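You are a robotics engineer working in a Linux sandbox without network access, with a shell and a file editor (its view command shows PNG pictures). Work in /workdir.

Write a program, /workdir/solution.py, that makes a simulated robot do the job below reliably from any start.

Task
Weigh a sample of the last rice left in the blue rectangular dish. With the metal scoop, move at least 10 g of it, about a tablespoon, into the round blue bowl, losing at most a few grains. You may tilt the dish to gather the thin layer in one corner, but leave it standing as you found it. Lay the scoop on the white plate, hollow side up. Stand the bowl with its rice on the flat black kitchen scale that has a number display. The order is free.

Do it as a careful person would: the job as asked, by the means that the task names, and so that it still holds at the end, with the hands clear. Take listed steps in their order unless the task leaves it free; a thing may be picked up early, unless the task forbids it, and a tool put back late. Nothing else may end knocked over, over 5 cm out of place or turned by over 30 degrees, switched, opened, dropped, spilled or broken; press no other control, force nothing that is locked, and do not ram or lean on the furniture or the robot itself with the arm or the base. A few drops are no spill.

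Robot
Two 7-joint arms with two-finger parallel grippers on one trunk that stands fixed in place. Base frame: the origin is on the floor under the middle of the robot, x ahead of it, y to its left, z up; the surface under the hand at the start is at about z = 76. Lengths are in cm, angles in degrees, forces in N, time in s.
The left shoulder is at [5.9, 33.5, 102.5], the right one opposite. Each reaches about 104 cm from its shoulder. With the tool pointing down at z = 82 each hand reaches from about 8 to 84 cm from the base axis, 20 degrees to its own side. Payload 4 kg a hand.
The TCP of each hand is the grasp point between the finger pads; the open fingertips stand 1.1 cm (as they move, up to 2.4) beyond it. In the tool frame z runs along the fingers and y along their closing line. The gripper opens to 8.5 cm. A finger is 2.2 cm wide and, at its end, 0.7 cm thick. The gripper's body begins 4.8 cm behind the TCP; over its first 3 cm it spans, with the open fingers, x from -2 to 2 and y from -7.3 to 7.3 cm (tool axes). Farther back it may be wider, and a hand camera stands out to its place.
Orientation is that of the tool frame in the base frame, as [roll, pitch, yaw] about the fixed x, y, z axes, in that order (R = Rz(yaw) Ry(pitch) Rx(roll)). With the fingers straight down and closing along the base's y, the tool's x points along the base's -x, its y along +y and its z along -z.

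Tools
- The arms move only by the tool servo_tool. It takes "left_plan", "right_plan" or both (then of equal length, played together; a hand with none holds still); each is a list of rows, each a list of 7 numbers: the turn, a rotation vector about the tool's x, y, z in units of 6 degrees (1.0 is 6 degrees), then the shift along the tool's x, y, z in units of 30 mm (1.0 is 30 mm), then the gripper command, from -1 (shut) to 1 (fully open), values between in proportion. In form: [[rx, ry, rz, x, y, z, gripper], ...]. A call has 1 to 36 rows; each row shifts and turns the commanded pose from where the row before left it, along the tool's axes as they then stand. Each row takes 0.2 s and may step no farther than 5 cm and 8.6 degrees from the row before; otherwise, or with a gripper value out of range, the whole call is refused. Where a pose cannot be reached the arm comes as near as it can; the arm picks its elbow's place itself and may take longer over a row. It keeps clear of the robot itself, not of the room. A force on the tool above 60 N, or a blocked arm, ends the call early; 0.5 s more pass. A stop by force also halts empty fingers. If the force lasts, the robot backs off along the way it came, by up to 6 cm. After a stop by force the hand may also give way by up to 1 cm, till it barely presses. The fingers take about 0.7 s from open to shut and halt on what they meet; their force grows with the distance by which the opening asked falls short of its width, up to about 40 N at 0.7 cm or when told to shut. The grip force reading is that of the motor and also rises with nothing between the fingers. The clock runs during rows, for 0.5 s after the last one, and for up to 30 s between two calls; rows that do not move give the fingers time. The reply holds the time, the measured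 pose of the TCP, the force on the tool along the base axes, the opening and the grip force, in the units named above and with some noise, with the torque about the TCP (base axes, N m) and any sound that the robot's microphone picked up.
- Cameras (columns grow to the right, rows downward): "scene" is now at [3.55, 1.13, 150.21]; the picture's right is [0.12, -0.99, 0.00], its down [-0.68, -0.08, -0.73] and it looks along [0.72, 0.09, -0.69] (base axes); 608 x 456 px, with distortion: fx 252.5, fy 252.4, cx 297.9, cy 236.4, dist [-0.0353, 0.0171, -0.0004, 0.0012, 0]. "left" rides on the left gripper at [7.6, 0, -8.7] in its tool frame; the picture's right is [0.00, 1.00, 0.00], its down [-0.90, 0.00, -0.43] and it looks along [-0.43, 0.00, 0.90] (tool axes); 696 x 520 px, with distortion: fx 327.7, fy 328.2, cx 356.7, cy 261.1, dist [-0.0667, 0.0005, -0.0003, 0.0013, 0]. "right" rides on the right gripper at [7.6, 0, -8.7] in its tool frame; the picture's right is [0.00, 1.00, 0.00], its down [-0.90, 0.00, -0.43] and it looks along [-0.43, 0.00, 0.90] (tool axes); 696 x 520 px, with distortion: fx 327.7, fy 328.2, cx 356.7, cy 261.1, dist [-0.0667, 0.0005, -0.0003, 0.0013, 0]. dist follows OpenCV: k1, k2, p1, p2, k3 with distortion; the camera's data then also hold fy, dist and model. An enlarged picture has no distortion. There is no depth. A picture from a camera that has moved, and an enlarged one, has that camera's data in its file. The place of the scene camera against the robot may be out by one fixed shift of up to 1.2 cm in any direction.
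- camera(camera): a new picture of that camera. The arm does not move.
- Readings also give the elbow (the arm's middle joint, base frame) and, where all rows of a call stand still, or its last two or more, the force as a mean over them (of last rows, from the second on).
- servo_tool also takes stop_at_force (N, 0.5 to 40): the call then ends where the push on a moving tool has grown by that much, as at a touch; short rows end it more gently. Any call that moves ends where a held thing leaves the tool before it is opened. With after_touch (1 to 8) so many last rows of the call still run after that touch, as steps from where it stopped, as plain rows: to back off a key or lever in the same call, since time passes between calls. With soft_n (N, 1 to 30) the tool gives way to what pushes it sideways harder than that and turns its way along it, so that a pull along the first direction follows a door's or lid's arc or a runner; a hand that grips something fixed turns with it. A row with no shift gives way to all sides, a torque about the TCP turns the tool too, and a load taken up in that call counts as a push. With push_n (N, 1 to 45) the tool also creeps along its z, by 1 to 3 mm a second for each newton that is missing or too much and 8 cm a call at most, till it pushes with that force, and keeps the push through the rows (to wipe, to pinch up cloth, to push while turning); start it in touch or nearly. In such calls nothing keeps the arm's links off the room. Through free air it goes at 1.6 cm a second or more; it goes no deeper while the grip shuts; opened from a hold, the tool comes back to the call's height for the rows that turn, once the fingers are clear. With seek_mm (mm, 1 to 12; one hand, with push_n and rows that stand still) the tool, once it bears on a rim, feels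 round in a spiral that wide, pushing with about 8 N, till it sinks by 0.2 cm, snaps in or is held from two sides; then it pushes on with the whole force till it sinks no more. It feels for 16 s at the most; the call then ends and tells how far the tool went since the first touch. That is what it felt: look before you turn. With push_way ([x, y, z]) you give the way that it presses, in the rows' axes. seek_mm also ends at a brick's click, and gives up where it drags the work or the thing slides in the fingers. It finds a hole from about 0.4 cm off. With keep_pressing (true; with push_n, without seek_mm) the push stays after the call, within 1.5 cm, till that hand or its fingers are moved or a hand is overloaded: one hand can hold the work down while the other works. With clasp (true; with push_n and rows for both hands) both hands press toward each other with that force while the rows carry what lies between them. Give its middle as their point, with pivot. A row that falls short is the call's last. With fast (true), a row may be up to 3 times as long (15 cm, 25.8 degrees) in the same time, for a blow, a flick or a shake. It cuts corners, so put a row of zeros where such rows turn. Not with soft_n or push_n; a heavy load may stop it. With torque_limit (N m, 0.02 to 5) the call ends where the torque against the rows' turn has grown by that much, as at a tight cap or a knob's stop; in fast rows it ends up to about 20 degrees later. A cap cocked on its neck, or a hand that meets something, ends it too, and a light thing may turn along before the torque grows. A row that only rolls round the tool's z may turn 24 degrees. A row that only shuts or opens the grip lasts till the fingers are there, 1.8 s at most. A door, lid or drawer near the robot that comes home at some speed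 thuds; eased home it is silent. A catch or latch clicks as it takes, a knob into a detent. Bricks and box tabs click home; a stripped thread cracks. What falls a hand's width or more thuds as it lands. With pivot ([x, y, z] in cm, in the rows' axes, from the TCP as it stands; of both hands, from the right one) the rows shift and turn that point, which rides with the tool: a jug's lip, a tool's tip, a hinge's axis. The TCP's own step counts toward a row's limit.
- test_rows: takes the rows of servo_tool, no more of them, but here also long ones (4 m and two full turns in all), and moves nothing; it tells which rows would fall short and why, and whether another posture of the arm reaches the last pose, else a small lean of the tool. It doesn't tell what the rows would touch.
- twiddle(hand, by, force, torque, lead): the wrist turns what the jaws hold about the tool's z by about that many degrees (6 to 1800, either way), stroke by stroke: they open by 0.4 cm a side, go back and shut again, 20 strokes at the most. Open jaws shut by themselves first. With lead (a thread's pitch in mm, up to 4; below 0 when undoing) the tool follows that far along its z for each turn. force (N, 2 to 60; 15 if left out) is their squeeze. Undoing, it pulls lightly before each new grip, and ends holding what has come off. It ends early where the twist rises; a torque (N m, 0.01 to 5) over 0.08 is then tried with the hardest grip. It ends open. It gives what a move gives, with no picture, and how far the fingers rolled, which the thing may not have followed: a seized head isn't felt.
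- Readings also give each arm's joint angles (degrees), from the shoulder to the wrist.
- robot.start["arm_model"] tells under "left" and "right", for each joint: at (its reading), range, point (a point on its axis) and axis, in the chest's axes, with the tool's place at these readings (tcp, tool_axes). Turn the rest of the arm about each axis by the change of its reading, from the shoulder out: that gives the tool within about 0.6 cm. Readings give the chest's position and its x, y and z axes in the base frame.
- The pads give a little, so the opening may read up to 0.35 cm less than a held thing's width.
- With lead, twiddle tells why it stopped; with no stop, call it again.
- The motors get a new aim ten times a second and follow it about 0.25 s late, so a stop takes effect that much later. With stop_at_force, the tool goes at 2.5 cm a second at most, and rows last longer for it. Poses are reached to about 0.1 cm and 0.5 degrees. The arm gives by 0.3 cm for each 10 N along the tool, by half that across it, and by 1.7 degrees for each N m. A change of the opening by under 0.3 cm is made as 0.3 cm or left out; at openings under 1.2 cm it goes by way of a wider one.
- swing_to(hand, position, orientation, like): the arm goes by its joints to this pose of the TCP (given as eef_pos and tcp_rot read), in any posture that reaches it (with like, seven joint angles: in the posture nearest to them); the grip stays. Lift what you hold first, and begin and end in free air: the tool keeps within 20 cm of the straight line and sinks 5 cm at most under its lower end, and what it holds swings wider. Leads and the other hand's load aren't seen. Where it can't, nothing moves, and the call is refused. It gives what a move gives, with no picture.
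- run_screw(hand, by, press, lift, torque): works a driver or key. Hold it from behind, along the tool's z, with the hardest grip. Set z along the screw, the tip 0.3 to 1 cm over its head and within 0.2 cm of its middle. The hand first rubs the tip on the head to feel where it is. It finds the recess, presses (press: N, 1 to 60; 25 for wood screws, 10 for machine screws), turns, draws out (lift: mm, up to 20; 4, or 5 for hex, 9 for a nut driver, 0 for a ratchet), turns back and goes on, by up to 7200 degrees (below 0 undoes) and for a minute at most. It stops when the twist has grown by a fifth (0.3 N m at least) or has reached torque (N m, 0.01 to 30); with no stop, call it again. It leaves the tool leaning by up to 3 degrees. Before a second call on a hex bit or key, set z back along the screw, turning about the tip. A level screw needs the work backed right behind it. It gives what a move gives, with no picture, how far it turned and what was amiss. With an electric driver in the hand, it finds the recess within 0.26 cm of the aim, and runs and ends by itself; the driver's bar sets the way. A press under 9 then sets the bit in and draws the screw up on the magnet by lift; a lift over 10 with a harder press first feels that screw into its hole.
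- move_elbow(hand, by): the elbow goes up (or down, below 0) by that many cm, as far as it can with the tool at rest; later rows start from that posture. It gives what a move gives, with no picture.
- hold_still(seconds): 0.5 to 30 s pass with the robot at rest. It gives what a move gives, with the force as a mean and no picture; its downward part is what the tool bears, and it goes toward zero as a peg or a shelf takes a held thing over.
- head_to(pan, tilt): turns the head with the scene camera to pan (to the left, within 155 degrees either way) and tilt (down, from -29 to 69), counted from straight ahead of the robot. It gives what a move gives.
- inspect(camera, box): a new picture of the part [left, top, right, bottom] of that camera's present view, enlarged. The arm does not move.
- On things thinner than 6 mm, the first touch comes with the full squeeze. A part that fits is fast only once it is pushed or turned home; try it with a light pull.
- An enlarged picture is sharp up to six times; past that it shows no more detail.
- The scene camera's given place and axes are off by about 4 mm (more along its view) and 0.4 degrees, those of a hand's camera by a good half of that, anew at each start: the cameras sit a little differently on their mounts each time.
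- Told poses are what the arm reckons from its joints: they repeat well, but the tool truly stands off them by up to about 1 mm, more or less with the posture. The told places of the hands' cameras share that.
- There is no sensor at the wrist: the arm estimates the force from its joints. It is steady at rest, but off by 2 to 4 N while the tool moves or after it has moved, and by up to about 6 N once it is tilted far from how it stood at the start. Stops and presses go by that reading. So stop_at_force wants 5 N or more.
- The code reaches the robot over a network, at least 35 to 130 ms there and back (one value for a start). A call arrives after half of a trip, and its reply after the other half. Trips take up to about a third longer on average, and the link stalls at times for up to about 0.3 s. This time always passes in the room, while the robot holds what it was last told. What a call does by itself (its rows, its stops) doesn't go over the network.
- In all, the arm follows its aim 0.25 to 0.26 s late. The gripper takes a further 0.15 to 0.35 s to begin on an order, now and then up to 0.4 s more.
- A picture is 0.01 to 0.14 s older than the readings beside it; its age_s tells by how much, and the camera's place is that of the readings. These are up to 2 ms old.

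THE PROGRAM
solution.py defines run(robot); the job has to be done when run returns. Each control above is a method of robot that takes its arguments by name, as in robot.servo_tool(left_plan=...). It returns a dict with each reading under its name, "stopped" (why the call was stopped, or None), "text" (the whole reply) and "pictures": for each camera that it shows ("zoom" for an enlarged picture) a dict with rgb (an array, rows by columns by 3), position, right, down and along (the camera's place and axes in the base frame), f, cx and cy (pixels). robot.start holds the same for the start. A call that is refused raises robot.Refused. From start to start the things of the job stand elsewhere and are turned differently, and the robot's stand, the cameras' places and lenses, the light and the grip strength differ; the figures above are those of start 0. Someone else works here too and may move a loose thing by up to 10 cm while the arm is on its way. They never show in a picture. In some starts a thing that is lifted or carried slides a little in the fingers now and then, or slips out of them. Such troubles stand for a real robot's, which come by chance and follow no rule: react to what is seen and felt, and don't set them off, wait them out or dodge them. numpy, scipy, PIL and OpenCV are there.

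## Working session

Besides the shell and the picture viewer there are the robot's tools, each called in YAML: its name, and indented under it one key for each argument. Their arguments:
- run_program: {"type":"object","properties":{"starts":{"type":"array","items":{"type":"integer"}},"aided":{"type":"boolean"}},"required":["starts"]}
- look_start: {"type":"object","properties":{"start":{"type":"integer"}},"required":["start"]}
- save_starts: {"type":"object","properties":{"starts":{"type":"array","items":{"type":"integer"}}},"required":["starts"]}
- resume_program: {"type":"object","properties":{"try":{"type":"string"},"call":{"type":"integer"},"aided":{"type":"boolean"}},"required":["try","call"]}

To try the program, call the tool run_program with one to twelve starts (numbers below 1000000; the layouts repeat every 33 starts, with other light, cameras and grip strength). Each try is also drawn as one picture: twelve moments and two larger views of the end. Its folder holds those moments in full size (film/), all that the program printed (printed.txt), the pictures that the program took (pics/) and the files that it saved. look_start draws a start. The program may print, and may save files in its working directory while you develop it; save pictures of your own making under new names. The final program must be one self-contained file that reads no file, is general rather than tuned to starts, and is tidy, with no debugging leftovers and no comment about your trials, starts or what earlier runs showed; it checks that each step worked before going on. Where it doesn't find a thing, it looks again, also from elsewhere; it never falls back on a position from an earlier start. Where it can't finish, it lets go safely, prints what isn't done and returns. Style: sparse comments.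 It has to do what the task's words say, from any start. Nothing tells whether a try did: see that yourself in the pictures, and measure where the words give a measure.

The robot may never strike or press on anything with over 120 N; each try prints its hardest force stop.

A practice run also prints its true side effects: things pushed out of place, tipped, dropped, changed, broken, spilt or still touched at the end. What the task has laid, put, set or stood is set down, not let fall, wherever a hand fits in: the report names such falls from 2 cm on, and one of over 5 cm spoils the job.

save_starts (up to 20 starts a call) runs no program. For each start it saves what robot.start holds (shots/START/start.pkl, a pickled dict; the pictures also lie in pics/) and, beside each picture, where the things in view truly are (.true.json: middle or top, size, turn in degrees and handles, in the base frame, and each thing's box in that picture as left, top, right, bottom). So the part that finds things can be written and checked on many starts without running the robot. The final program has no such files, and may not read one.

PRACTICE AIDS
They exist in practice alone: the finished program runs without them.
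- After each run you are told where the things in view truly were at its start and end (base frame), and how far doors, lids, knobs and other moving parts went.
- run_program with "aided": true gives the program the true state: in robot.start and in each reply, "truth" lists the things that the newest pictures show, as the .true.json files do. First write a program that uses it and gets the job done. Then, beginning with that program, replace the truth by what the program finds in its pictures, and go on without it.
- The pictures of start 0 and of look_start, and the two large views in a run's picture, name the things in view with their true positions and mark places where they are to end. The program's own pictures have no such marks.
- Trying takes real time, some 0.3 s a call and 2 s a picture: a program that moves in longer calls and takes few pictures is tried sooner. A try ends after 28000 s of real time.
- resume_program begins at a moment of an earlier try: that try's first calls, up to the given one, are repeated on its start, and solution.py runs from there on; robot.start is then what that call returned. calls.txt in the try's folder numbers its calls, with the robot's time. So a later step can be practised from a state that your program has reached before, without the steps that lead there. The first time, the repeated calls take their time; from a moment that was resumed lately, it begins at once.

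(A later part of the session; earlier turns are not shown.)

```bash
cd /workdir && ls && cat build.sh && cat p_head.py p_things.py p_see.py
```

```text
__pycache__
body.py
build.sh
data.py
exp1.py
fitscoop.py
geo.py
kin.py
lib0.py
mont.py
p_dev.py
p_head.py
p_job.py
p_move.py
p_see.py
p_things.py
pics
runs
scoop_s.npy
scoopm.py
shots
solution.py
start0
t1.py
thand.py
tsee.py
v
#!/bin/bash
cd /workdir; cat p_head.py p_things.py p_see.py p_move.py p_job.py > solution.py
if [ "$1" = dev ]; then cat p_dev.py >> solution.py; [ -n "$2" ] && cat $2 >> solution.py; fi
python3 -m py_compile solution.py && wc -l solution.py
"""Scoop a sample of rice from the dish into the bowl, lay the scoop on the plate, stand the bowl on the scale.

Units are cm and degrees; poses are 4x4 matrices in the base frame.
"""
from collections import namedtuple

import cv2
import numpy as np
from numpy.linalg import inv, norm
from scipy.interpolate import CubicSpline
from scipy.spatial.transform import Rotation

TABLE = 76.0
UP = np.array([0.0, 0.0, 1.0])


# ---------------------------------------------------------------- geometry

def turn(axis, degrees):
    T = np.eye(4)
    i = "xyz".index(axis)
    j, k = (i + 1) % 3, (i + 2) % 3
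    T[j, j] = T[k, k] = np.cos(np.radians(degrees))
    T[k, j] = np.sin(np.radians(degrees))
    T[j, k] = -T[k, j]
    return T


def shift(x, y, z):
    T = np.eye(4)
    T[:3, 3] = x, y, z
    return T


def motion(v):
    T = shift(*v[:3])
    T[:3, :3] = Rotation.from_rotvec(np.radians(v[3:])).as_matrix()
    return T


def apply(T, points):
    return np.asarray(points, float) @ T[:3, :3].T + T[:3, 3]


def standing(x, y, yaw=0.0):
    return shift(x, y, TABLE) @ turn("z", yaw)


def yaw_of(T):
    return np.degrees(np.arctan2(T[1, 0], T[0, 0]))


def level(T):
    return standing(*T[:2, 3], yaw_of(T))


def wrap(degrees):
    return (degrees + 180) % 360 - 180


def apart(A, B):
    """Distance and angle between two poses."""
    cos = (np.trace(A[:3, :3].T @ B[:3, :3]) - 1) / 2
    return norm(A[:3, 3] - B[:3, 3]), np.degrees(np.arccos(np.clip(cos, -1, 1)))


def resample(points, step):
    points = np.asarray(points, float)
    s = np.r_[0, np.cumsum(norm(np.diff(points, axis=0), axis=1))]
    at = np.linspace(0, s[-1], max(3, int(s[-1] / step) + 1))
    return np.stack([np.interp(at, s, c) for c in points.T], 1)


def rounded_box(half_x, half_y, radius, z, step=0.7):
    corners = []
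    for k, (sx, sy) in enumerate([(1, 1), (-1, 1), (-1, -1), (1, -1)]):
        a = np.radians(90 * k + np.linspace(0, 90, 12))
        corners.append(np.c_[sx * (half_x - radius) + radius * np.cos(a),
                             sy * (half_y - radius) + radius * np.sin(a), np.full(12, z)])
    return resample(np.vstack(corners + [corners[0][:1]]), step)


def ring(radius, z):
    return rounded_box(radius, radius, radius, z, 0.5)


# ---------------------------------------------------------------- the things

# curves(eye) gives the outlines as seen from that point, each with the sign of the step in `channel`
# from its left to its right side (0: either). `contrast` is the step that counts as a full edge.
Thing = namedtuple("Thing", "name curves channel contrast rough height yaws enough")

DISH_RIM = rounded_box(10.15, 8.62, 3.1, 6.0)
DISH_EAR = resample([(10.8, -5.1, 5.8), (12.3, -4.2, 5.8), (12.85, -3.4, 5.8), (13.0, -2.5, 5.8),
                     (13.0, 2.5, 5.8), (12.85, 3.4, 5.8), (12.3, 4.2, 5.8), (10.8, 5.1, 5.8)], 0.7)
DISH_CURVES = [(DISH_RIM, 1), (DISH_EAR, -1), (DISH_EAR * [-1, -1, 1], -1)]
BOWL_CURVES = [(ring(7.3, 6.8), 1)]
PLATE_CURVES = [(ring(9.9, 2.0), -1)]
SCALE_CURVES = [(rounded_box(11.0, 8.5, 2.0, 1.8), 1), (rounded_box(1.2, 3.0, 0.1, 1.8, 0.5) + [-8.6, 0, 0], -1)]
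BAR_CURVES = [(resample([(5.5, 11.5, 8.5), (2.0, 11.4, 8.5), (0.3, 10.7, 8.5), (-0.9, 9.3, 8.5), (-1.35, 7.5, 8.5),
                         (-1.35, -7.5, 8.5), (-0.9, -9.3, 8.5), (0.3, -10.7, 8.5), (2.0, -11.4, 8.5),
                         (5.5, -11.5, 8.5)], 0.6), 1),
              (resample([(1.35, -7.5, 8.5), (1.35, 7.5, 8.5)], 0.9), 1)]

# Scoop frame: origin under the back plate, x toward the lip, z out of the hollow.
LIP = np.array([13.4, 0.0, 0.0])
SCOOP_AT_REST = shift(0, 0, 0.03) @ turn("x", -10)
PINCH = shift(-2.4, 0, 2.1)
HALF_RIM = np.array([(13.35, 0, 0.14), (13.27, 0.8, 0.31), (13.02, 1.5, 0.59), (12.9, 2.1, 0.99), (12.2, 2.83, 1.46),
                     (11, 3.52, 2.11), (9.5, 3.71, 2.74), (8, 3.77, 3.16), (6, 3.76, 3.35), (3, 3.7, 3.35),
                     (0, 3.51, 3.37)])
SCOOP_RIM = resample(CubicSpline(np.arange(21), np.r_[(HALF_RIM * [1, -1, 1])[::-1], HALF_RIM[1:]],
                                 bc_type="natural")(np.linspace(0, 20, 81)), 0.5)
SCOOP_BACK = resample([(0.1, 3.2, 3.37), (0.1, -3.2, 3.37)], 0.4)
HANDLE_X = np.linspace(-0.8, -7.7, 15)
HANDLE_AXIS = np.c_[HANDLE_X, 0 * HANDLE_X, 1.88 - 0.09 * HANDLE_X]
HANDLE_RADIUS = np.interp(-HANDLE_X, [0, 1, 2.5, 4, 5.5, 7, 8], [0.99, 0.79, 0.81, 0.97, 1.09, 1.11, 1.0])[:, None]


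def scoop_curves(eye):
    side = np.cross([1, 0, -0.09], HANDLE_AXIS - eye)
    side /= norm(side, axis=1)[:, None]
    back = np.cross(HANDLE_AXIS[-1] - eye, side[-1])
    back *= -np.sign(back[0]) / norm(back)
    a = np.radians(np.linspace(-60, 60, 5))[:, None]
    end = HANDLE_AXIS[-1] + HANDLE_RADIUS[-1] * (np.cos(a) * back + np.sin(a) * side[-1])
    return [(SCOOP_RIM, 0), (SCOOP_BACK, 0), (HANDLE_AXIS + side * HANDLE_RADIUS, 0),
            (HANDLE_AXIS - side * HANDLE_RADIUS, 0), (end, 0)]


DISH = Thing("dish", lambda eye: DISH_CURVES, "dark blue", 0.15, 0.15, 6.0, range(0, 180, 4), 0.62)
BOWL = Thing("bowl", lambda eye: BOWL_CURVES, "dark blue", 0.12, 0.2, 6.8, [0], 0.68)
PLATE = Thing("plate", lambda eye: PLATE_CURVES, "light", 0.04, 0.2, 2.0, [0], 0.45)
SCALE = Thing("scale", lambda eye: SCALE_CURVES, "light", 0.35, 0.15, 1.8, range(0, 360, 4), 0.6)
SCOOP = Thing("scoop", scoop_curves, "light", 0.1, 0.06, 2.6, range(0, 360, 4), 0.68)
BAR = Thing("sandwich press handle", lambda eye: BAR_CURVES, "light", 0.25, 0.15, 8.5, range(-40, 41, 4), 0.7)


# ---------------------------------------------------------------- seeing

Fit = namedtuple("Fit", "pose score seen")
GRAINY = 0.3


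class View:
    """A picture, its camera, and which pixels are not covered by the hand or what it holds."""

    def __init__(self, picture):
        self.rgb = np.asarray(picture["rgb"])
        self.eye = np.array(picture["position"], float)
        self.axes = np.array([picture["right"], picture["down"], picture["along"]], float)
        self.focal = np.array([picture["f"], picture.get("fy", picture["f"])])
        self.centre = np.array([picture["cx"], picture["cy"]])
        self.dist = picture.get("dist", [0] * 5)
        smooth = cv2.GaussianBlur(self.rgb.astype(np.float32), (0, 0), 0.9) + 14
        light = np.log(smooth.mean(2))
        self.channels = {"light": light, "dark blue": np.log(smooth[..., 2] / smooth[..., 0]) - 0.6 * light}
        self.free = np.zeros(self.rgb.shape[:2], np.float32)
        self.free[4:-4, 4:-4] = 1

    def project(self, points):
        p = (np.asarray(points, float) - self.eye) @ self.axes.T
        depth = np.maximum(p[..., 2], 0.5)
        x, y = p[..., 0] / depth, p[..., 1] / depth
        k1, k2, p1, p2, k3 = self.dist
        r2 = np.minimum(x * x + y * y, 3.0)
        radial = 1 + r2 * (k1 + r2 * (k2 + r2 * k3))
        return np.stack([x * radial + 2 * p1 * x * y + p2 * (r2 + 2 * x * x),
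                         y * radial + 2 * p2 * x * y + p1 * (r2 + 2 * y * y)], -1) * self.focal + self.centre

    def hide(self, points, margin=0):
        hull = cv2.convexHull(np.clip(self.project(points), -4000, 4000).astype(np.int32))
        cv2.fillConvexPoly(self.free, hull, 0)
        if margin:
            cv2.polylines(self.free, [hull], True, 0, 2 * margin)


def sample(image, uv):
    uv = np.asarray(uv, np.float32)
    if uv.ndim == 2:
        return sample(image, uv[None])[0]
    return cv2.remap(image, uv[..., 0], uv[..., 1], cv2.INTER_LINEAR)


def outline(thing, pose, eye):
    """Points on the thing's outlines, their directions and their signs, in the thing's own frame."""
    curves = thing.curves(apply(inv(pose), eye))
    return (np.vstack([c for c, _ in curves]), np.vstack([np.gradient(c, axis=0) for c, _ in curves]),
            np.concatenate([np.full(len(c), sign) for c, sign in curves]))


def edge_profiles(view, thing, pose, reach):
    """How much each spot within reach pixels across the outline looks like an edge with a smooth side."""
    points, along, sign = outline(thing, pose, view.eye)
    uv = view.project(apply(pose, points))
    tangent = view.project(apply(pose, points + 0.1 * along)) - uv
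    tangent /= norm(tangent, axis=1)[:, None] + 1e-9
    normal = np.c_[-tangent[:, 1], tangent[:, 0]]
    offsets = np.arange(-reach - 11.5, reach + 11.51, 0.5)
    across = uv[:, None] + normal[:, None] * offsets[:, None]
    values = np.mean([sample(view.channels[thing.channel], across + k * tangent[:, None]) for k in (-2, 0, 2)], 0)
    step = (values[:, 6:] - values[:, :-6]) / thing.contrast
    rough = cv2.blur(np.abs(step), (15, 1))
    rough = np.minimum(rough[:, 7:-33], rough[:, 33:-7])
    step = np.where(sign[:, None] == 0, np.abs(step), np.maximum(step * sign[:, None], 0))[:, 20:-20]
    step *= np.clip(0.5 * step / (rough + 1e-6) - 0.8, 0, 1) * (sample(view.free, across[:, 23:-23]) > 0.99)
    return points, uv, normal, offsets[23:-23], step


def judge(view, thing, pose):
    """The share of the visible outline that has an edge right on it."""
    near = max(1, round(thing.rough * view.focal[0] / norm(view.eye - pose[:3, 3])))
    _, uv, _, _, step = edge_profiles(view, thing, pose, near)
    visible = sample(view.free, uv) > 0.99
    hits = np.minimum(step.max(1), 1)[visible].sum()
    return Fit(pose, hits / (0.75 * visible.sum() + 0.25 * len(uv)), visible.mean())


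def refine(view, thing, pose, frame, slack, reaches):
    """Move the pose onto the edges; slack is the expected error along and about the axes of frame."""
    slack = np.array(slack, float)
    local = inv(frame) @ pose
    x = np.zeros(6)
    loose = np.flatnonzero(slack)
    for reach in reaches:
        pose = frame @ motion(x) @ local
        points, uv, normal, offsets, step = edge_profiles(view, thing, pose, reach)
        best = ((np.minimum(step, 1) + 0.3 * np.sqrt(step)) * np.exp(-0.5 * (offsets / reach) ** 2)).argmax(1)
        strength = np.clip(step[np.arange(len(best)), best], 0, 1) ** 2
        moved = [view.project(apply(frame @ motion(x + 0.01 * np.eye(6)[k]) @ local, points)) for k in loose]
        J = np.stack([((m - uv) * normal).sum(1) / 0.01 for m in moved], 1)
        change = np.zeros(len(loose))
        for _ in range(4):
            weight = 0.2 * strength / (1 + ((offsets[best] - J @ change) / max(1.0, 0.3 * reach)) ** 2)
            change = np.linalg.solve((J.T * weight) @ J + np.diag(slack[loose] ** -2),
                                     (J.T * weight) @ offsets[best] - x[loose] / slack[loose] ** 2)
        x[loose] += change
    return judge(view, thing, frame @ motion(x) @ local)


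def at_rest(thing, x, y, yaw):
    return standing(x, y, yaw) @ SCOOP_AT_REST if thing is SCOOP else standing(x, y, yaw)


def proposals(view, thing, low, high, count):
    """Likely places on the table within a box: a search of the outline in the picture laid flat."""
    cell, pad, bins = 0.4, 40, 24
    z = TABLE + thing.height
    xs, ys = (np.arange(a - pad * cell, b + (pad + 1) * cell, cell / 2) for a, b in zip(low, high))
    uv = view.project(np.stack(np.broadcast_arrays(xs[:, None], ys[None, :], z), -1))
    flat = sample(view.channels[thing.channel], uv)
    free = cv2.erode(sample(view.free, uv), np.ones((3, 3)))
    gx, gy = (cv2.Sobel(flat, -1, *d) / (4 * thing.contrast) for d in ((0, 1), (1, 0)))
    size, angle = cv2.cartToPolar(gx, gy)
    size = np.minimum(size, 1) * (free > 0.99)
    direction = np.round(angle * bins / (2 * np.pi)).astype(np.int16) % bins
    maps = np.array([cv2.dilate(size * (direction == k), np.ones((4, 4)))[::2, ::2] for k in range(bins)])
    maps = np.maximum(maps, 0.8 * np.maximum(np.roll(maps, 1, 0), np.roll(maps, -1, 0)))
    if thing is SCOOP:
        maps = np.maximum(maps, np.roll(maps, bins // 2, 0))
    maps -= maps.mean(0)
    maps[:, free[::2, ::2] < 0.99] = 0.2
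    nx, ny = maps.shape[1] - 2 * pad, maps.shape[2] - 2 * pad
    middle = (np.array(low) + high) / 2
    best, best_yaw = np.full((nx, ny), -1.0, np.float32), np.zeros((nx, ny))
    for yaw in thing.yaws:
        pose = at_rest(thing, *middle, yaw)
        points, along, sign = (a[::2] for a in outline(thing, pose, view.eye))
        rays = apply(pose, points) - view.eye
        cells = (view.eye[:2] + rays[:, :2] * (z - view.eye[2]) / rays[:, 2:] - middle) / cell
        cells = np.clip(np.round(cells).astype(int) + pad, 0, 2 * pad)
        along = along @ pose[:3, :3].T
        rising = np.arctan2(-along[:, 0], along[:, 1]) + np.pi * (sign < 0)
        total = np.zeros((nx, ny), np.float32)
        for (i, j), k in zip(cells, np.round(rising * bins / (2 * np.pi)).astype(int) % bins):
            total += maps[k, i:i + nx, j:j + ny]
        best_yaw[total > best] = yaw
        best = np.maximum(best, total)
    found = []
    for _ in range(count):
        i, j = np.unravel_index(best.argmax(), best.shape)
        found.append((low[0] + i * cell, low[1] + j * cell, best_yaw[i, j]))
        best[max(0, i - 2):i + 3, max(0, j - 2):j + 3] = -1
    return found


def best_of(fits):
    return max(fits, key=lambda fit: fit.score)


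def fit_on_table(view, thing, x, y, yaw, reaches=(0.6, 0.45, 0.3, 0.2, 0.1)):
    pixels = view.focal[0] / norm(view.eye - [x, y, TABLE])
    slack = [1, 1, 0, 4 * (thing is SCOOP), 0, 5 * (len(thing.yaws) > 1)]
    reaches = [max(2, round(cm * pixels)) for cm in reaches]
    return refine(view, thing, at_rest(thing, x, y, yaw), standing(x, y, yaw) @ shift(0, 0, 2), slack, reaches)


def find(view, thing, low, high):
    """The best fit of the thing standing on the table within a box."""
    best = best_of(fit_on_table(view, thing, *place) for place in proposals(view, thing, low, high, 6))
    if thing is SCOOP:
        # its shadow and highlights run alongside its true edges
        for sides, angles in (((-2, -1, 0, 1, 2), (-12, -6, 0, 6, 12)), ((-0.4, 0, 0.4), (-3, 0, 3))):
            middle = level(best.pose) @ shift(6, 0, 0)
            nearby = [middle @ shift(0, side, 0) @ turn("z", a) @ shift(-6, 0, 0) for side in sides for a in angles]
            best = best_of([best] + [fit_on_table(view, thing, *T[:2, 3], yaw_of(T), (0.45, 0.3, 0.2, 0.1))
                                     for T in nearby])
    return best


def box_corners(xs, ys, zs):
    return np.array([(x, y, z) for x in xs for y in ys for z in zs], float)


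def hide_fingers(view, tool, opening):
    view.free[-60:] = 0
    half = opening / 2
    tip = 2.4 - 1.3 * (opening / 8.5) ** 2
    for side in (1, -1):
        pad = box_corners((-1.1, 1.1), (half, half + 0.8), [tip])
        joint = box_corners((-1.4, 1.4), (half, half + 1.5), [tip - 4.0])
        link = box_corners((-1.9, 1.9), (half - 0.3, half + 1.5), [tip - 5.2])
        knuckle = box_corners((-1.9, 1.9), (half, half + 3.6), [tip - 6.5])
        body = box_corners((-2.0, 2.0), (0.5, 7.3), [-6.5])
        for a, b in ((pad, joint), (joint, link), (link, knuckle), (knuckle, body)):
            view.hide(apply(tool, np.vstack([a, b]) * [1, side, 1]), 8)


def fit_held_scoop(view, expected):
    """The scoop near its expected pose, allowing for sag and slide in the fingers."""
    def settle(pose, reaches):
        return refine(view, SCOOP, pose, pose @ PINCH, [0.7, 0.15, 0.5, 6, 6, 1.5], reaches)

    def varied(pose, moves):
        return [pose @ PINCH @ motion(move) @ inv(PINCH) for move in moves]

    starts = varied(expected, [(x, 0, 0, 0, sag, 0) for x in (-1, 0, 1) for sag in range(-18, 31, 6)])
    best = best_of(settle(pose, (14, 9, 6, 4, 3)) for pose in starts)
    for _ in range(2):
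        moves = [s * np.array(m) for s in (-1, 1) for m in
                 [(0.4, 0, 0, 0, 0, 0), (0, 0, 0.4, 0, 2, 0), (0, 0, 0, 7, 0, 0), (0, 0, 0, 0, 3, 0)]]
        best = best_of([best] + [settle(pose, (7, 5, 3, 2)) for pose in varied(best.pose, moves)])
    return best


def grain_area(view, frame, half_x, half_y, inside):
    """Square cm of grainy texture on the frame's xy plane, counted where inside(x, y) holds."""
    cell = 0.06
    x, y = np.meshgrid(np.arange(-half_x, half_x, cell), np.arange(-half_y, half_y, cell), indexing="ij")
    uv = view.project(apply(frame, np.stack([x, y, 0 * x], -1)))
    flat = cv2.GaussianBlur(sample(view.channels["light"], uv), (0, 0), 1.0)
    gx, gy = (cv2.Sobel(flat, -1, *d) / (8 * cell) for d in ((1, 0), (0, 1)))
    a, b, c = (cv2.GaussianBlur(m, (0, 0), 0.25 / cell) for m in (gx * gx, gx * gy, gy * gy))
    weaker = np.sqrt(np.maximum((a + c) / 2 - np.hypot((a - c) / 2, b), 0))
    return np.count_nonzero((weaker > GRAINY) & inside(x, y)) * cell ** 2
```

```bash
cd /workdir && cat p_move.py p_job.py p_dev.py
```

```text
# ---------------------------------------------------------------- moving

DOWN = turn("y", 180)
SHOULDER = {"left": np.array([5.9, 33.5, 102.5]), "right": np.array([5.9, -33.5, 102.5])}
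YAW_RANGE = {"left": (-15, 330), "right": (-330, 15)}
WRIST = np.array([0.0, 0.0, -31.0])
SHUT = -1.0


class Setback(Exception):
    """A step did not work out."""


def hand_pose(point, yaw, lean=0.0):
    """Fingers down, then leaning toward the camera's side."""
    return shift(*point) @ turn("z", yaw) @ DOWN @ turn("y", lean)


def swing(a, b):
    """The shortest rotation vector that takes direction a to direction b."""
    axis = np.cross(a, b)
    return axis / (norm(axis) + 1e-12) * np.degrees(np.arctan2(norm(axis), np.dot(a, b)))


def yaw_and_lean(T):
    lean = swing(-UP, T[:3, 2])
    return yaw_of(motion([0, 0, 0, *-lean]) @ T @ DOWN), lean


def wrist_reach(hand, tool):
    return norm((apply(tool, WRIST) - SHOULDER[hand])[:2])


def camera_pose(picture):
    T = shift(*picture["position"])
    T[:3, :3] = np.transpose([picture["right"], picture["down"], picture["along"]])
    return T


class Arms:
    """Leads the hands through poses and takes their pictures."""

    def __init__(self, robot):
        self.robot = robot
        self.reading = robot.start
        self.fingers = {hand: 1.0 for hand in SHOULDER}
        self.yaw = {hand: yaw_and_lean(self.pose(hand))[0] for hand in SHOULDER}
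        self.mount = {hand: inv(self.pose(hand)) @ camera_pose(robot.start["pictures"][hand]) for hand in SHOULDER}

    def pose(self, hand):
        T = shift(*self.reading[hand + "_eef_pos"])
        T[:3, :3] = Rotation.from_euler("xyz", self.reading[hand + "_tcp_rot"], degrees=True).as_matrix()
        return T

    def opening(self, hand):
        return self.reading[hand + "_opening"]

    def route(self, hand, targets, cm=4.8, degrees=8.4, about=(0, 0, 0)):
        """Steps (pose, unwound yaw) through the targets; the tool point `about` goes in straight lines."""
        steps = [(self.pose(hand), self.yaw[hand])]
        low, high = YAW_RANGE[hand]
        for target in targets:
            start, yaw = steps[-1]
            (yaw0, lean0), (yaw1, lean1) = yaw_and_lean(start), yaw_and_lean(target)
            yaw0 = yaw + wrap(yaw0 - yaw)
            yaw1 = min((yaw0 + wrap(yaw1 - yaw0) + k for k in (-360, 0, 360)),
                       key=lambda y: abs(y - yaw0) + 10 * max(low - y, y - high, 0))
            a, b = np.r_[apply(start, about), lean0, yaw0], np.r_[apply(target, about), lean1, yaw1]
            count = 1 + int(abs(yaw1 - yaw0) / degrees)
            while True:
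                leg = [(motion(v[:6]) @ hand_pose((0, 0, 0), v[6]) @ inv(shift(*about)), v[6])
                       for v in np.linspace(a, b, count + 1)]
                excess = np.max([np.divide(apart(p, q), (cm, degrees)) for (p, _), (q, _) in zip(leg, leg[1:])])
                if excess <= 1:
                    break
                count = int(count * excess) + 1
            steps += leg[1:]
        return steps

    def rows(self, hand, steps, count=0):
        rows = []
        for (a, _), (b, _) in zip(steps, steps[1:]):
            step = inv(a) @ b
            turning = Rotation.from_matrix(step[:3, :3]).as_rotvec(degrees=True)
            rows.append([float(v) for v in (*turning / 6, *step[:3, 3] / 3, self.fingers[hand])])
        return rows + [[0, 0, 0, 0, 0, 0, self.fingers[hand]]] * (count - len(rows))

    def can_reach(self, hand, *targets):
        rows = self.rows(hand, self.route(hand, targets, 30, 40))
        try:
            return "every row is in reach" in self.robot.test_rows(**{hand + "_plan": rows})["text"]
        except self.robot.Refused:
            return False

    def play(self, routes, **options):
        """Run the routes together; True if they ended at a touch that was asked for."""
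        count = max(len(steps) for steps in routes.values()) - 1
        plans = {hand + "_plan": self.rows(hand, steps, count) for hand, steps in routes.items()}
        for first in range(0, count, 36):
            try:
                self.reading = self.robot.servo_tool(**{k: v[first:first + 36] for k, v in plans.items()}, **options)
            except self.robot.Refused as refusal:
                raise Setback(f"a move was refused ({refusal})")
            short = False
            for hand, steps in routes.items():
                errors = [apart(self.pose(hand), pose) for pose, _ in steps[:first + 37]]
                self.yaw[hand] = steps[np.argmin([cm + degrees / 4 for cm, degrees in errors])][1]
                short |= errors[-1][0] > 1.5 or errors[-1][1] > 5
            if self.reading["stopped"]:
                if "stop_at_force" in options:
                    return True
                raise Setback(f"a move was stopped ({self.reading['stopped']})")
            if short:
                raise Setback("a pose was out of reach")
        return False

    def move(self, hand, *targets, cm=4.8, degrees=8.4, about=(0, 0, 0), **options):
        return self.play({hand: self.route(hand, targets, cm, degrees, about)}, **options)

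    def set_fingers(self, hand, command):
        self.fingers[hand] = command
        self.reading = self.robot.servo_tool(**{hand + "_plan": [[0, 0, 0, 0, 0, 0, command]]})
        return self.opening(hand)

    def look(self, hand):
        picture = self.robot.camera(camera=hand)["pictures"][hand]
        view = View(picture)
        view.tool = camera_pose(picture) @ inv(self.mount[hand])
        hide_fingers(view, view.tool, self.opening(hand))
        return view

    def overlook(self, hand, x, y, yaw=None):
        """A high pose from which the part of the picture above the fingers shows that spot of the table."""
        offset = np.array([x, y]) - SHOULDER[hand][:2]
        eye = np.r_[SHOULDER[hand][:2] + offset * min(1, 47 / norm(offset)), TABLE + 44]
        upright = hand_pose((0, 0, 0), self.yaw[hand] if yaw is None else yaw)
        lean = swing(apply(upright, (-0.17, 0, 1)), np.array([x, y, TABLE]) - eye)
        return motion([*eye, *lean]) @ upright @ inv(shift(*self.mount[hand][:3, 3]))


# ---------------------------------------------------------------- the job

AJAR = 0.15
PLATE_FLOOR = 0.8
PAN = np.array([1.8, 0.0, 1.8])
CLEAR = 10.0
SCOOP_FOOT = box_corners((0, 4.5, 9, 13.4), (-3.8, 3.8), [0])
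SCOOP_SPINE = box_corners(np.linspace(-8.7, 13.4, 9), [0], [2])
HAND_SHAPE = np.vstack([box_corners((-1.1, 1.1), (-3.3, 3.3), (2.1, 0)), box_corners((-1.9, 1.9), (-4.6, 4.6), [-3]),
                        box_corners((-2, 2), (-6.6, 6.6), (-5.5, -8)), box_corners((-4, 4), (-3, 3), (-12, -16))])

# Lip along the dish, its height over the table, and the scoop's pitch.
DIVE = [(-3, 3, 42), (-2.5, 0.5, 42)]
PUSH = [(0, 0.5, 34), (3, 0.5, 27), (6, 0.5, 20), (8.4, 0.5, 16)]
RAISE = [(8.2, 1.2, 14), (8.2, 3, 10), (8.2, 6, 8), (8.0, CLEAR, 10)]
LANES = (-0.5, -2.8, -1.5)


def lip_at(frame, x, y, z, pitch):
    return frame @ shift(x, y, z) @ turn("y", pitch) @ shift(*-LIP)


def gap_to_box(frame, half, points):
    return norm(np.maximum(np.abs(apply(inv(frame), points)[..., :2]) - half, 0), axis=-1).min()


def heading_from(hand, T):
    x, y = T[:2, 3] - SHOULDER[hand][:2]
    return np.degrees(np.arctan2(y, x))


class Job:
    def __init__(self, robot):
        self.robot = robot
        self.arms = Arms(robot)
        self.places = {}
        self.grip = None
        self.camera_error = np.eye(4)
        self.strokes = 0
        self.loads = 0

    # ---- finding things

    def spot(self, view, thing, anywhere=False):
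        """Update the thing's place from a view; False if it does not show there."""
        known = self.places.get(thing.name)
        free = view.free.copy()
        for other in (DISH, BOWL, SCALE):
            if other is not thing and other.name in self.places and thing is not BAR:
                rim = np.vstack([curve for curve, _ in other.curves(None)])
                view.hide(apply(self.places[other.name], np.vstack([rim, rim * [0.6, 0.6, 0]])), 2 * (thing is not BOWL))
        if anywhere or known is None:
            fit = find(view, thing, (44, view.eye[1] - 48), (88, view.eye[1] + 48))
        else:
            fit = find(view, thing, known[:2, 3] - 12, known[:2, 3] + 12)
        enough = thing.enough
        if known is not None:
            same = fit_on_table(view, thing, *known[:2, 3], yaw_of(known))
            if same.score > fit.score - 0.05 and same.seen > 0.25 and apart(same.pose, known)[0] < 1.2:
                fit, enough = same, enough * min(1, 0.45 + same.seen)
        view.free = free
        if fit.score >= enough:
            self.places[thing.name] = fit.pose
        return fit.score >= enough

    def search(self, hand, thing):
        """Look for the thing from above, from several places."""
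        known = self.places.get(thing.name)
        x, y = (62, SHOULDER[hand][1]) if known is None else known[:2, 3]
        for dx, dy in ((0, 0), (0, 18), (0, -18), (9, 0), (-7, 0)):
            self.rise(hand)
            self.arms.move(hand, self.arms.overlook(hand, x + dx, y + dy))
            view = self.look_past_scoop() if hand == "left" and self.grip is not None else self.arms.look(hand)
            if self.spot(view, thing, anywhere=True):
                return
        raise Setback(f"the {thing.name} was not found")

    def rise(self, hand, height=TABLE + 22):
        tool = self.arms.pose(hand)
        if tool[2, 3] < height - 1:
            self.arms.move(hand, shift(0, 0, height - tool[2, 3]) @ tool)

    def survey(self):
        arms = self.arms
        arms.play({hand: arms.route(hand, [arms.overlook(hand, 62, y)]) for hand, y in (("left", 32), ("right", -22))})
        views = {hand: arms.look(hand) for hand in SHOULDER}
        for hand, thing in (("left", DISH), ("right", SCALE), ("right", BOWL), ("left", SCOOP), ("left", PLATE)):
            if not self.spot(views[hand], thing) and not (thing is DISH and self.spot(views["right"], thing)):
                self.search(hand, thing)
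        self.spot(views["right"], BAR)

    def parked(self):
        return hand_pose((44, -52, 104), -50)

    # ---- taking the scoop

    def gap(self, points):
        """How far the points stay from the dish and the plate, sideways, where they are not above them."""
        gaps = [20.0]
        low = points[points[:, 2] < TABLE + 6.8]
        if len(low):
            gaps += [gap_to_box(self.places[DISH.name], half, low) for half in ((10.6, 9), (13, 5))]
        low = points[points[:, 2] < TABLE + 2.6]
        if len(low):
            gaps.append(norm(low[:, :2] - self.places[PLATE.name][:2, 3], axis=1).min() - 10)
        return min(gaps)

    def working_grasp(self, scoop):
        """The hand's pose on the handle, slanting from behind, or None where the arm cannot get there."""
        for lean in range(52, 43, -1):
            tool = hand_pose((scoop @ PINCH)[:3, 3], yaw_of(scoop) + 180, lean) @ shift(0, 0, -0.8)
            if wrist_reach("left", tool) > 25.3:
                usable = -100 < yaw_of(scoop) < 70 and wrist_reach("left", tool) < 66
                return tool if usable and self.gap(apply(tool, HAND_SHAPE)) > 0.3 else None
        return None

    def close_on_scoop(self, grasp_for):
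        """Come down on the handle and shut; False if the scoop turned out to lie elsewhere."""
        arms = self.arms
        before = self.places[SCOOP.name]
        tool = grasp_for(before)
        arms.fingers["left"] = AJAR
        arms.play({"left": arms.route("left", [shift(0.5, 0, 13) @ tool, shift(0, 0, 4.5) @ tool]),
                   "right": arms.route("right", [self.parked()])})
        if not self.spot(arms.look("left"), SCOOP):
            self.search("left", SCOOP)
            return False
        scoop = self.places[SCOOP.name]
        cm, degrees = apart(scoop, before)
        if cm > 1.5 or degrees > 12:
            self.rise("left", TABLE + 15)
            return False
        better = grasp_for(scoop)
        tool = level(scoop) @ inv(level(before)) @ tool if better is None else better
        arms.move("left", shift(0, 0, 2.6) @ tool, tool, cm=2)
        if not 1.1 < arms.set_fingers("left", SHUT) < 2.7:
            raise Setback("the fingers missed the scoop's handle")
        self.grip = inv(arms.pose("left")) @ scoop
        return True

    def take_scoop(self):
        for _ in range(6):
            if self.working_grasp(self.places[SCOOP.name]) is None:
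                self.turn_scoop_round()
            elif self.close_on_scoop(self.working_grasp):
                self.camera_error = np.eye(4)
                self.look_past_scoop()
                self.learn_camera_error()
                self.arms.move("left", shift(1, 0, 3) @ self.arms.pose("left"), shift(4, 0, 11) @ self.arms.pose("left"),
                               cm=3)
                return
        raise Setback("the scoop could not be taken")

    def learn_camera_error(self):
        """The scoop still lies on the table, so any height or pitch seen in it is the camera's error."""
        tool = self.arms.pose("left")
        seen = tool @ self.grip
        true = shift(*seen[:2, 3], TABLE + SCOOP_AT_REST[2, 3]) @ motion([0, 0, 0, *swing(
            seen[:3, 0], seen[:3, 0] * [1, 1, 0])]) @ shift(*-seen[:3, 3]) @ seen
        cm, degrees = apart(seen, true)
        if cm < 0.6 and degrees < 3:
            self.camera_error = inv(tool) @ true @ inv(seen) @ tool
            self.grip = self.camera_error @ self.grip

    def free_places(self):
        """Places near the scoop where it could lie ready for the working grasp, the best first."""
        now, dish = self.places[SCOOP.name], self.places[DISH.name]
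        middle = apply(now, (2.3, 0, 0))
        rated = []
        for yaw in range(-60, 21, 20):
            options = []
            for x in dish[0, 3] + np.arange(-3, 6, 2):
                for y in middle[1] + np.arange(-12, 13, 1.5):
                    place = standing(x, y, yaw) @ shift(-2.3, 0, 0) @ SCOOP_AT_REST
                    gap = self.gap(apply(place, np.vstack([SCOOP_FOOT, SCOOP_SPINE])))
                    tool = self.working_grasp(place) if gap > 1 else None
                    if tool is not None:
                        gap = min(gap, self.gap(apply(tool, HAND_SHAPE)), 4)
                        options.append((0.1 * np.hypot(x - middle[0], y - middle[1]) + 0.01 * abs(yaw + 20) - 2 * gap
                                        + max(0, 31 - wrist_reach("left", tool)), place))
            rated += sorted(options, key=lambda option: option[0])[:1]
        return [place for _, place in sorted(rated, key=lambda option: option[0])]

    def turn_scoop_round(self):
        """Take the scoop from straight above and lay it down again with its handle toward the arm."""
        arms = self.arms
        now = self.places[SCOOP.name]
        lift = shift(0, 0, 8)
        holds = [hand_pose((-1.9, 0.35, 2.8), yaw) for yaw in (180, 0)]
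        for place in self.free_places():
            for hold in holds:
                if arms.can_reach("left", lift @ level(now) @ hold, level(now) @ hold, lift @ level(place) @ hold,
                                  level(place) @ hold):
                    if self.close_on_scoop(lambda scoop: level(scoop) @ hold):
                        self.carry(lift @ arms.pose("left") @ self.grip, cm=2.5)
                        self.look_past_scoop()
                        self.carry(lift @ place, shift(0, 0, 3) @ place, about=(2.3, 0, 0), degrees=7)
                        self.look_past_scoop()
                        self.put_scoop_down(place)
                    return
        raise Setback("there is no room to turn the scoop round")

    # ---- working with the scoop

    def carry(self, *poses, about=LIP, **options):
        return self.arms.move("left", *(pose @ inv(self.grip) for pose in poses), about=apply(self.grip, about),
                              **options)

    def look_past_scoop(self):
        """Measure how the scoop sits in the fingers, and give the view with the scoop blanked out."""
        if self.arms.opening("left") < 0.9:
            raise Setback("the scoop slipped out of the fingers")
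        view = self.arms.look("left")
        fit = fit_held_scoop(view, view.tool @ inv(self.camera_error) @ self.grip)
        if fit.score < 0.62:
            raise Setback("the scoop is not seen in the fingers")
        self.grip = self.camera_error @ inv(view.tool) @ fit.pose
        view.load = grain_area(view, fit.pose @ shift(11.4, 0, 0.6), 3, 3.5, lambda x, y: (x < 1.0) & (np.abs(y) < 2.2))
        view.hide(apply(fit.pose, np.vstack([SCOOP_RIM, box_corners((0, 14), (-2.6, 2.6), (0, 2))])), 6)
        view.hide(apply(fit.pose, box_corners((-8.7, 0), (-1.2, 1.2), [2.3])), 6)
        return view

    def hover(self, thing, pose_for, seeker, **options):
        """Bring the scoop over the thing until a look from there finds both as they were expected."""
        for _ in range(5):
            self.carry(pose_for(), **options)
            view = self.look_past_scoop()
            if not self.spot(view, thing):
                self.search(seeker, thing)
                self.arms.move("right", self.parked())
                continue
            lip = apply(self.arms.pose("left") @ self.grip, LIP)
            if norm((lip - apply(pose_for(), LIP))[:2]) < 2.5:
                return view
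        raise Setback(f"the scoop could not be brought over the {thing.name}")

    def dish_frame(self):
        dish = self.places[DISH.name]
        return standing(*dish[:2, 3], -90 + wrap(2 * (yaw_of(dish) + 90)) / 2)

    def dig(self):
        """One stroke along the dish's floor to its far end; gives the area of rice on the lip."""
        lane = LANES[self.strokes % len(LANES)]
        self.strokes += 1
        self.hover(DISH, lambda: lip_at(self.dish_frame(), -3, lane, CLEAR, 35), "left")
        dish = self.dish_frame()
        path = [lip_at(dish, x, lane, z, pitch) for x, z, pitch in DIVE + PUSH + RAISE]
        self.carry(path[0], cm=2.5)
        self.carry(*path[1:], cm=0.8, degrees=3)
        view = self.look_past_scoop()
        self.spot(view, BOWL)
        return view.load

    def pouring_frame(self):
        bowl = self.places[BOWL.name]
        frame = standing(*bowl[:2, 3], heading_from("left", bowl)) @ shift(1.2, 0, 0)
        if BAR.name in self.places:
            bar = self.places[BAR.name]
            x, y, _ = apply(inv(bar), frame[:3, 3])
            if abs(y) < 15 and x > -4:
                frame = shift(*bar[:3, 0] * max(-4 - x, -3.5)) @ frame
        return frame

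    def pour(self):
        """The rice clings until the scoop stands upright, which the arm reaches by rolling it round its lip."""
        def rolled(z, angle):
            return frame @ shift(0, 0, z) @ turn("y", 50) @ turn("x", -angle) @ turn("y", -27.6) @ shift(*-LIP)

        self.hover(BOWL, lambda: lip_at(self.pouring_frame(), 0, 0, CLEAR, 15), "right", cm=2, degrees=4)
        frame = self.pouring_frame()
        self.carry(rolled(6.5, 0), *(rolled(6.5 - angle / 90, angle) for angle in range(25, 176, 25)), cm=3)
        self.carry(rolled(CLEAR, 175))
        return self.look_past_scoop().load

    def rice_in_bowl(self):
        """Square cm of rice in the bowl, seen by the right hand while the scoop waits over the dish."""
        self.carry(lip_at(self.dish_frame(), -6, 0, CLEAR + 2, 30))
        self.arms.move("right", self.arms.overlook("right", *self.places[BOWL.name][:2, 3]))
        view = self.arms.look("right")
        if not self.spot(view, BOWL):
            raise Setback("the bowl is not seen")
        self.spot(view, SCALE)
        self.spot(view, BAR)
        return grain_area(view, self.places[BOWL.name] @ shift(0, 0, 1.8), 7, 7, lambda x, y: np.hypot(x, y) < 5.2)

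    def move_rice(self):
        while self.strokes < 8:
            if self.grip is None:
                self.take_scoop()
            load = self.dig()
            if load < 0.5:
                continue
            if self.pour() < load:
                self.loads += 1
            if self.loads >= 2:
                if self.rice_in_bowl() > 10:
                    return
                self.arms.move("right", self.parked())
        raise Setback("too little rice reached the bowl")

    def put_scoop_down(self, place):
        arms = self.arms
        tool = place @ inv(self.grip)
        tips = apply(tool, box_corners((-1.1, 1.1), (-1.8, 1.8), [2.3]))
        tool = shift(0, 0, max(0.05, place[2, 3] + 0.2 - tips[:, 2].min())) @ tool
        arms.move("left", shift(0, 0, 1.2) @ tool, cm=2)
        arms.move("left", tool, cm=0.5)
        arms.set_fingers("left", AJAR)
        self.grip = None
        self.places[SCOOP.name] = place
        arms.move("left", shift(0, 0, 4) @ tool, shift(0, 0, 12) @ tool, cm=3)
        view = arms.look("left")
        fit = fit_held_scoop(view, place)
        if fit.score < 0.62 or fit.pose[2, 2] < 0.8:
            raise Setback("the scoop does not lie as it was put down")
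        self.places[SCOOP.name] = at_rest(SCOOP, *fit.pose[:2, 3], yaw_of(fit.pose))
        return view

    def place_on_plate(self):
        x, y = self.places[PLATE.name][:2, 3]
        options = [standing(x, y, yaw) @ shift(-4.8, 0, PLATE_FLOOR) @ SCOOP_AT_REST for yaw in range(-70, 11, 10)]
        return min(options, key=lambda place: abs(wrist_reach("left", place @ inv(self.grip)) - 40))

    def lay_scoop(self):
        if self.grip is None:
            self.take_scoop()
        self.hover(PLATE, lambda: shift(0, 0, 8) @ self.place_on_plate(), "left")
        view = self.put_scoop_down(self.place_on_plate())
        scoop = self.places[SCOOP.name]
        if norm((apply(scoop, (4.8, 0, 0)) - self.places[PLATE.name][:3, 3])[:2]) > 4:
            raise Setback("the scoop is not on the plate")
        self.rise("left")

    # ---- the bowl

    def bowl_grasp(self, bowl):
        return shift(*bowl[:3, 3]) @ shift(-7.1, 0, 5.7) @ turn("y", -17) @ hand_pose((0, 0, 0), -90)

    def way_out(self):
        """The shortest slide that takes the bowl from under the sandwich press's handle."""
        centre = self.places[BOWL.name][:3, 3]
        if BAR.name not in self.places:
            return np.array([min(0, self.places[DISH.name][0, 3] - 3 - centre[0]), 0, 0])

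        def cost(step):
            at = centre + step
            bar = gap_to_box(self.places[BAR.name] @ shift(2.6, 0, 0), (4, 11.5), at) - 7.5
            dish = min(gap_to_box(self.places[DISH.name], half, at) for half in ((10.6, 9), (13, 4.5))) - 7.5
            scale = gap_to_box(self.places[SCALE.name], (11, 8.5), at) - 5.6
            return norm(step) + 10 * (max(0, 1.2 - bar) + max(0, 0.5 - dish) + max(0, 0.5 - scale))

        return min((np.array([x, y, 0]) for x in np.arange(-10, 0.1, 0.5) for y in np.arange(-6, 0.1, 0.5)), key=cost)

    def take_bowl(self):
        arms = self.arms
        arms.fingers["right"] = AJAR
        for _ in range(5):
            before = self.places[BOWL.name]
            tool = self.bowl_grasp(before)
            arms.move("right", tool @ shift(0, 0, -14), tool @ shift(0, 0, -6))
            if not self.spot(arms.look("right"), BOWL):
                self.search("right", BOWL)
            elif apart(before, self.places[BOWL.name])[0] < 1.5:
                tool = self.bowl_grasp(self.places[BOWL.name])
                arms.move("right", tool @ shift(0, 0, -4), tool, cm=2)
                if not 0.4 < arms.set_fingers("right", SHUT) < 2.4:
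                    raise Setback("the fingers missed the bowl's rim")
                return
        raise Setback("the bowl could not be taken")

    def weigh(self):
        arms = self.arms
        self.take_bowl()
        start = self.places.pop(BOWL.name)
        hold = inv(shift(*start[:3, 3])) @ arms.pose("right")
        # the bowl sags in the fingers, so it is carried with its far side turned up a little
        carried = shift(0, 0, 4) @ shift(*hold[:3, 3]) @ turn("y", -6) @ shift(*-hold[:3, 3]) @ hold
        self.places[BOWL.name] = start
        out = start[:3, 3] + self.way_out()
        del self.places[BOWL.name]
        arms.move("right", shift(*out + 0.25 * UP) @ hold, shift(*out) @ carried, cm=1.2)
        for _ in range(4):
            pan = apply(self.places[SCALE.name], PAN)
            x, y = arms.pose("right")[:2, 3] - hold[:2, 3]
            arms.move("right", shift(min(x, pan[0]), pan[1] + np.clip(y - pan[1], -4, 4), TABLE) @ carried,
                      shift(*pan[:2], TABLE) @ carried, cm=2.5)
            view = arms.look("right")
            view.hide(apply(view.tool @ inv(hold), np.vstack([ring(8, 6.8), ring(8, 4.5), ring(4.5, -1.5)])), 4)
            if self.spot(view, SCALE) and norm(apply(self.places[SCALE.name], PAN) - pan) < 1.5:
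                break
        arms.move("right", shift(*pan + 1.0 * UP) @ hold, shift(*pan - 0.1 * UP) @ hold, cm=0.5, stop_at_force=12)
        arms.set_fingers("right", AJAR)
        tool = arms.pose("right")
        self.places[BOWL.name] = standing(*pan[:2])
        arms.move("right", tool @ shift(0, 0, -7), arms.overlook("right", *pan[:2]))
        view = arms.look("right")
        fit = refine(view, BOWL, shift(*pan), shift(*pan + 6.8 * UP), [1.5, 1.5, 0.1, 1, 1, 0], (16, 10, 6, 4, 2))
        if fit.score < BOWL.enough:
            raise Setback("the bowl does not stand on the scale")


def run(robot):
    job = Job(robot)
    for step in (job.survey, job.move_rice, job.lay_scoop, job.weigh):
        step()


# ================================================================ DEV ONLY
import pickle as _pk, time as _tm, sys as _sys
np.set_printoptions(precision=2, suppress=True, linewidth=200)
_D = {'n': 0, 'truth': {}, 'clock': 0}
_NAMES = {'dish': 'oven dish', 'bowl': 'cereal bowl', 'plate': 'side plate', 'scale': 'kitchen scale', 'scoop': 'flour scoop'}
class _Proxy:
    def __init__(s, r): s._r = r; s.start = r.start; s.Refused = r.Refused
    def __getattr__(s, name):
        f = getattr(s._r, name)
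        def call(**kw):
            r = f(**kw); _D['n'] += 1
            t = r.get('truth')
            if t: _D['truth'] = {x['name']: x for x in (t['things'] if isinstance(t, dict) else t)}
            who = '/'.join(fr.f_code.co_name for fr in (_sys._getframe(k) for k in (4, 3, 2)) if fr.f_code.co_name not in ('move', 'play', 'look', 'carry', 'call', 'w'))
            if name == 'servo_tool':
                for h in ('left', 'right'):
                    if h + '_plan' in kw:
                        print('#%d t=%.1f %s %s rows=%d' % (_D['n'], r['clock'], who, h, len(kw[h + '_plan'])), r[h + '_eef_pos'], 'F', r[h + '_ft_force'], 'op', r[h + '_opening'], r[h + '_gripper_force'], [int(a) for a in r[h + '_joint angles']], r['stopped'] or '')
                if r['stopped'] or 'out of reach' in r['text'] or 'sound' in r['text'] or 'heard' in r['text']: print('   TEXT', r['text'][:500].replace('\n', ' | '))
            elif name in ('camera', 'inspect'):
                print('#%d %s %s' % (_D['n'], who, kw)); _pk.dump(dict(r), open('c%03d.pkl' % _D['n'], 'wb'))
            else: print('#%d %s' % (_D['n'], name), r.get('text', '')[:200])
            return r
        return call
def _wrap(owner, name, show):
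    f = owner[name] if isinstance(owner, dict) else getattr(owner, name)
    def w(*a, **k):
        r = f(*a, **k); show(r, *a, **k); return r
    owner.__setitem__(name, w) if isinstance(owner, dict) else setattr(owner, name, w)
def _show_find(f, view, thing, low, high):
    t = _D['truth'].get(_NAMES.get(thing.name))
    c = apply(level(f.pose), (2.25, 0.45, 0)) if thing is SCOOP else f.pose[:3, 3]
    print('    find %s %.2f seen %.2f' % (thing.name, f.score, f.seen), c[:2], '%.0f' % yaw_of(f.pose), ('err', c[:2] - t['centre'][:2], t['yaw'], t['tilt']) if t else '')
def _show_held(f, view, expected):
    D = inv(expected @ PINCH) @ f.pose @ PINCH; t = _D['truth'].get('flour scoop')
    c = apply(f.pose @ inv(SCOOP_AT_REST), [[2.25, 0.45, 2.07], [-4.35, 0.4, 2.5]])
    print('    held %.2f' % f.score, D[:3, 3], Rotation.from_matrix(D[:3, :3]).as_rotvec(degrees=True).round(1), 'lip', apply(f.pose, LIP), ('err', c[0] - t['centre'], c[1] - t['handles'][0], t['centre']) if t else '')
_wrap(globals(), 'find', _show_find); _wrap(globals(), 'fit_held_scoop', _show_held)
_wrap(globals(), 'grain_area', lambda r, *a, **k: print('    grain %.1f' % r))
_wrap(Job, 'spot', lambda r, s, v, th, **k: print('    spot', th.name, r, s.places[th.name][:2, 3] if r else ''))
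_run = run
def run(robot):
    p = _Proxy(robot)
    if 'arm_model' in robot.start: _pk.dump(dict(robot.start), open('start.pkl', 'wb'))
    try: (globals().get('_experiment') or _run)(p)
    except Exception:
        import traceback; print(traceback.format_exc())
```

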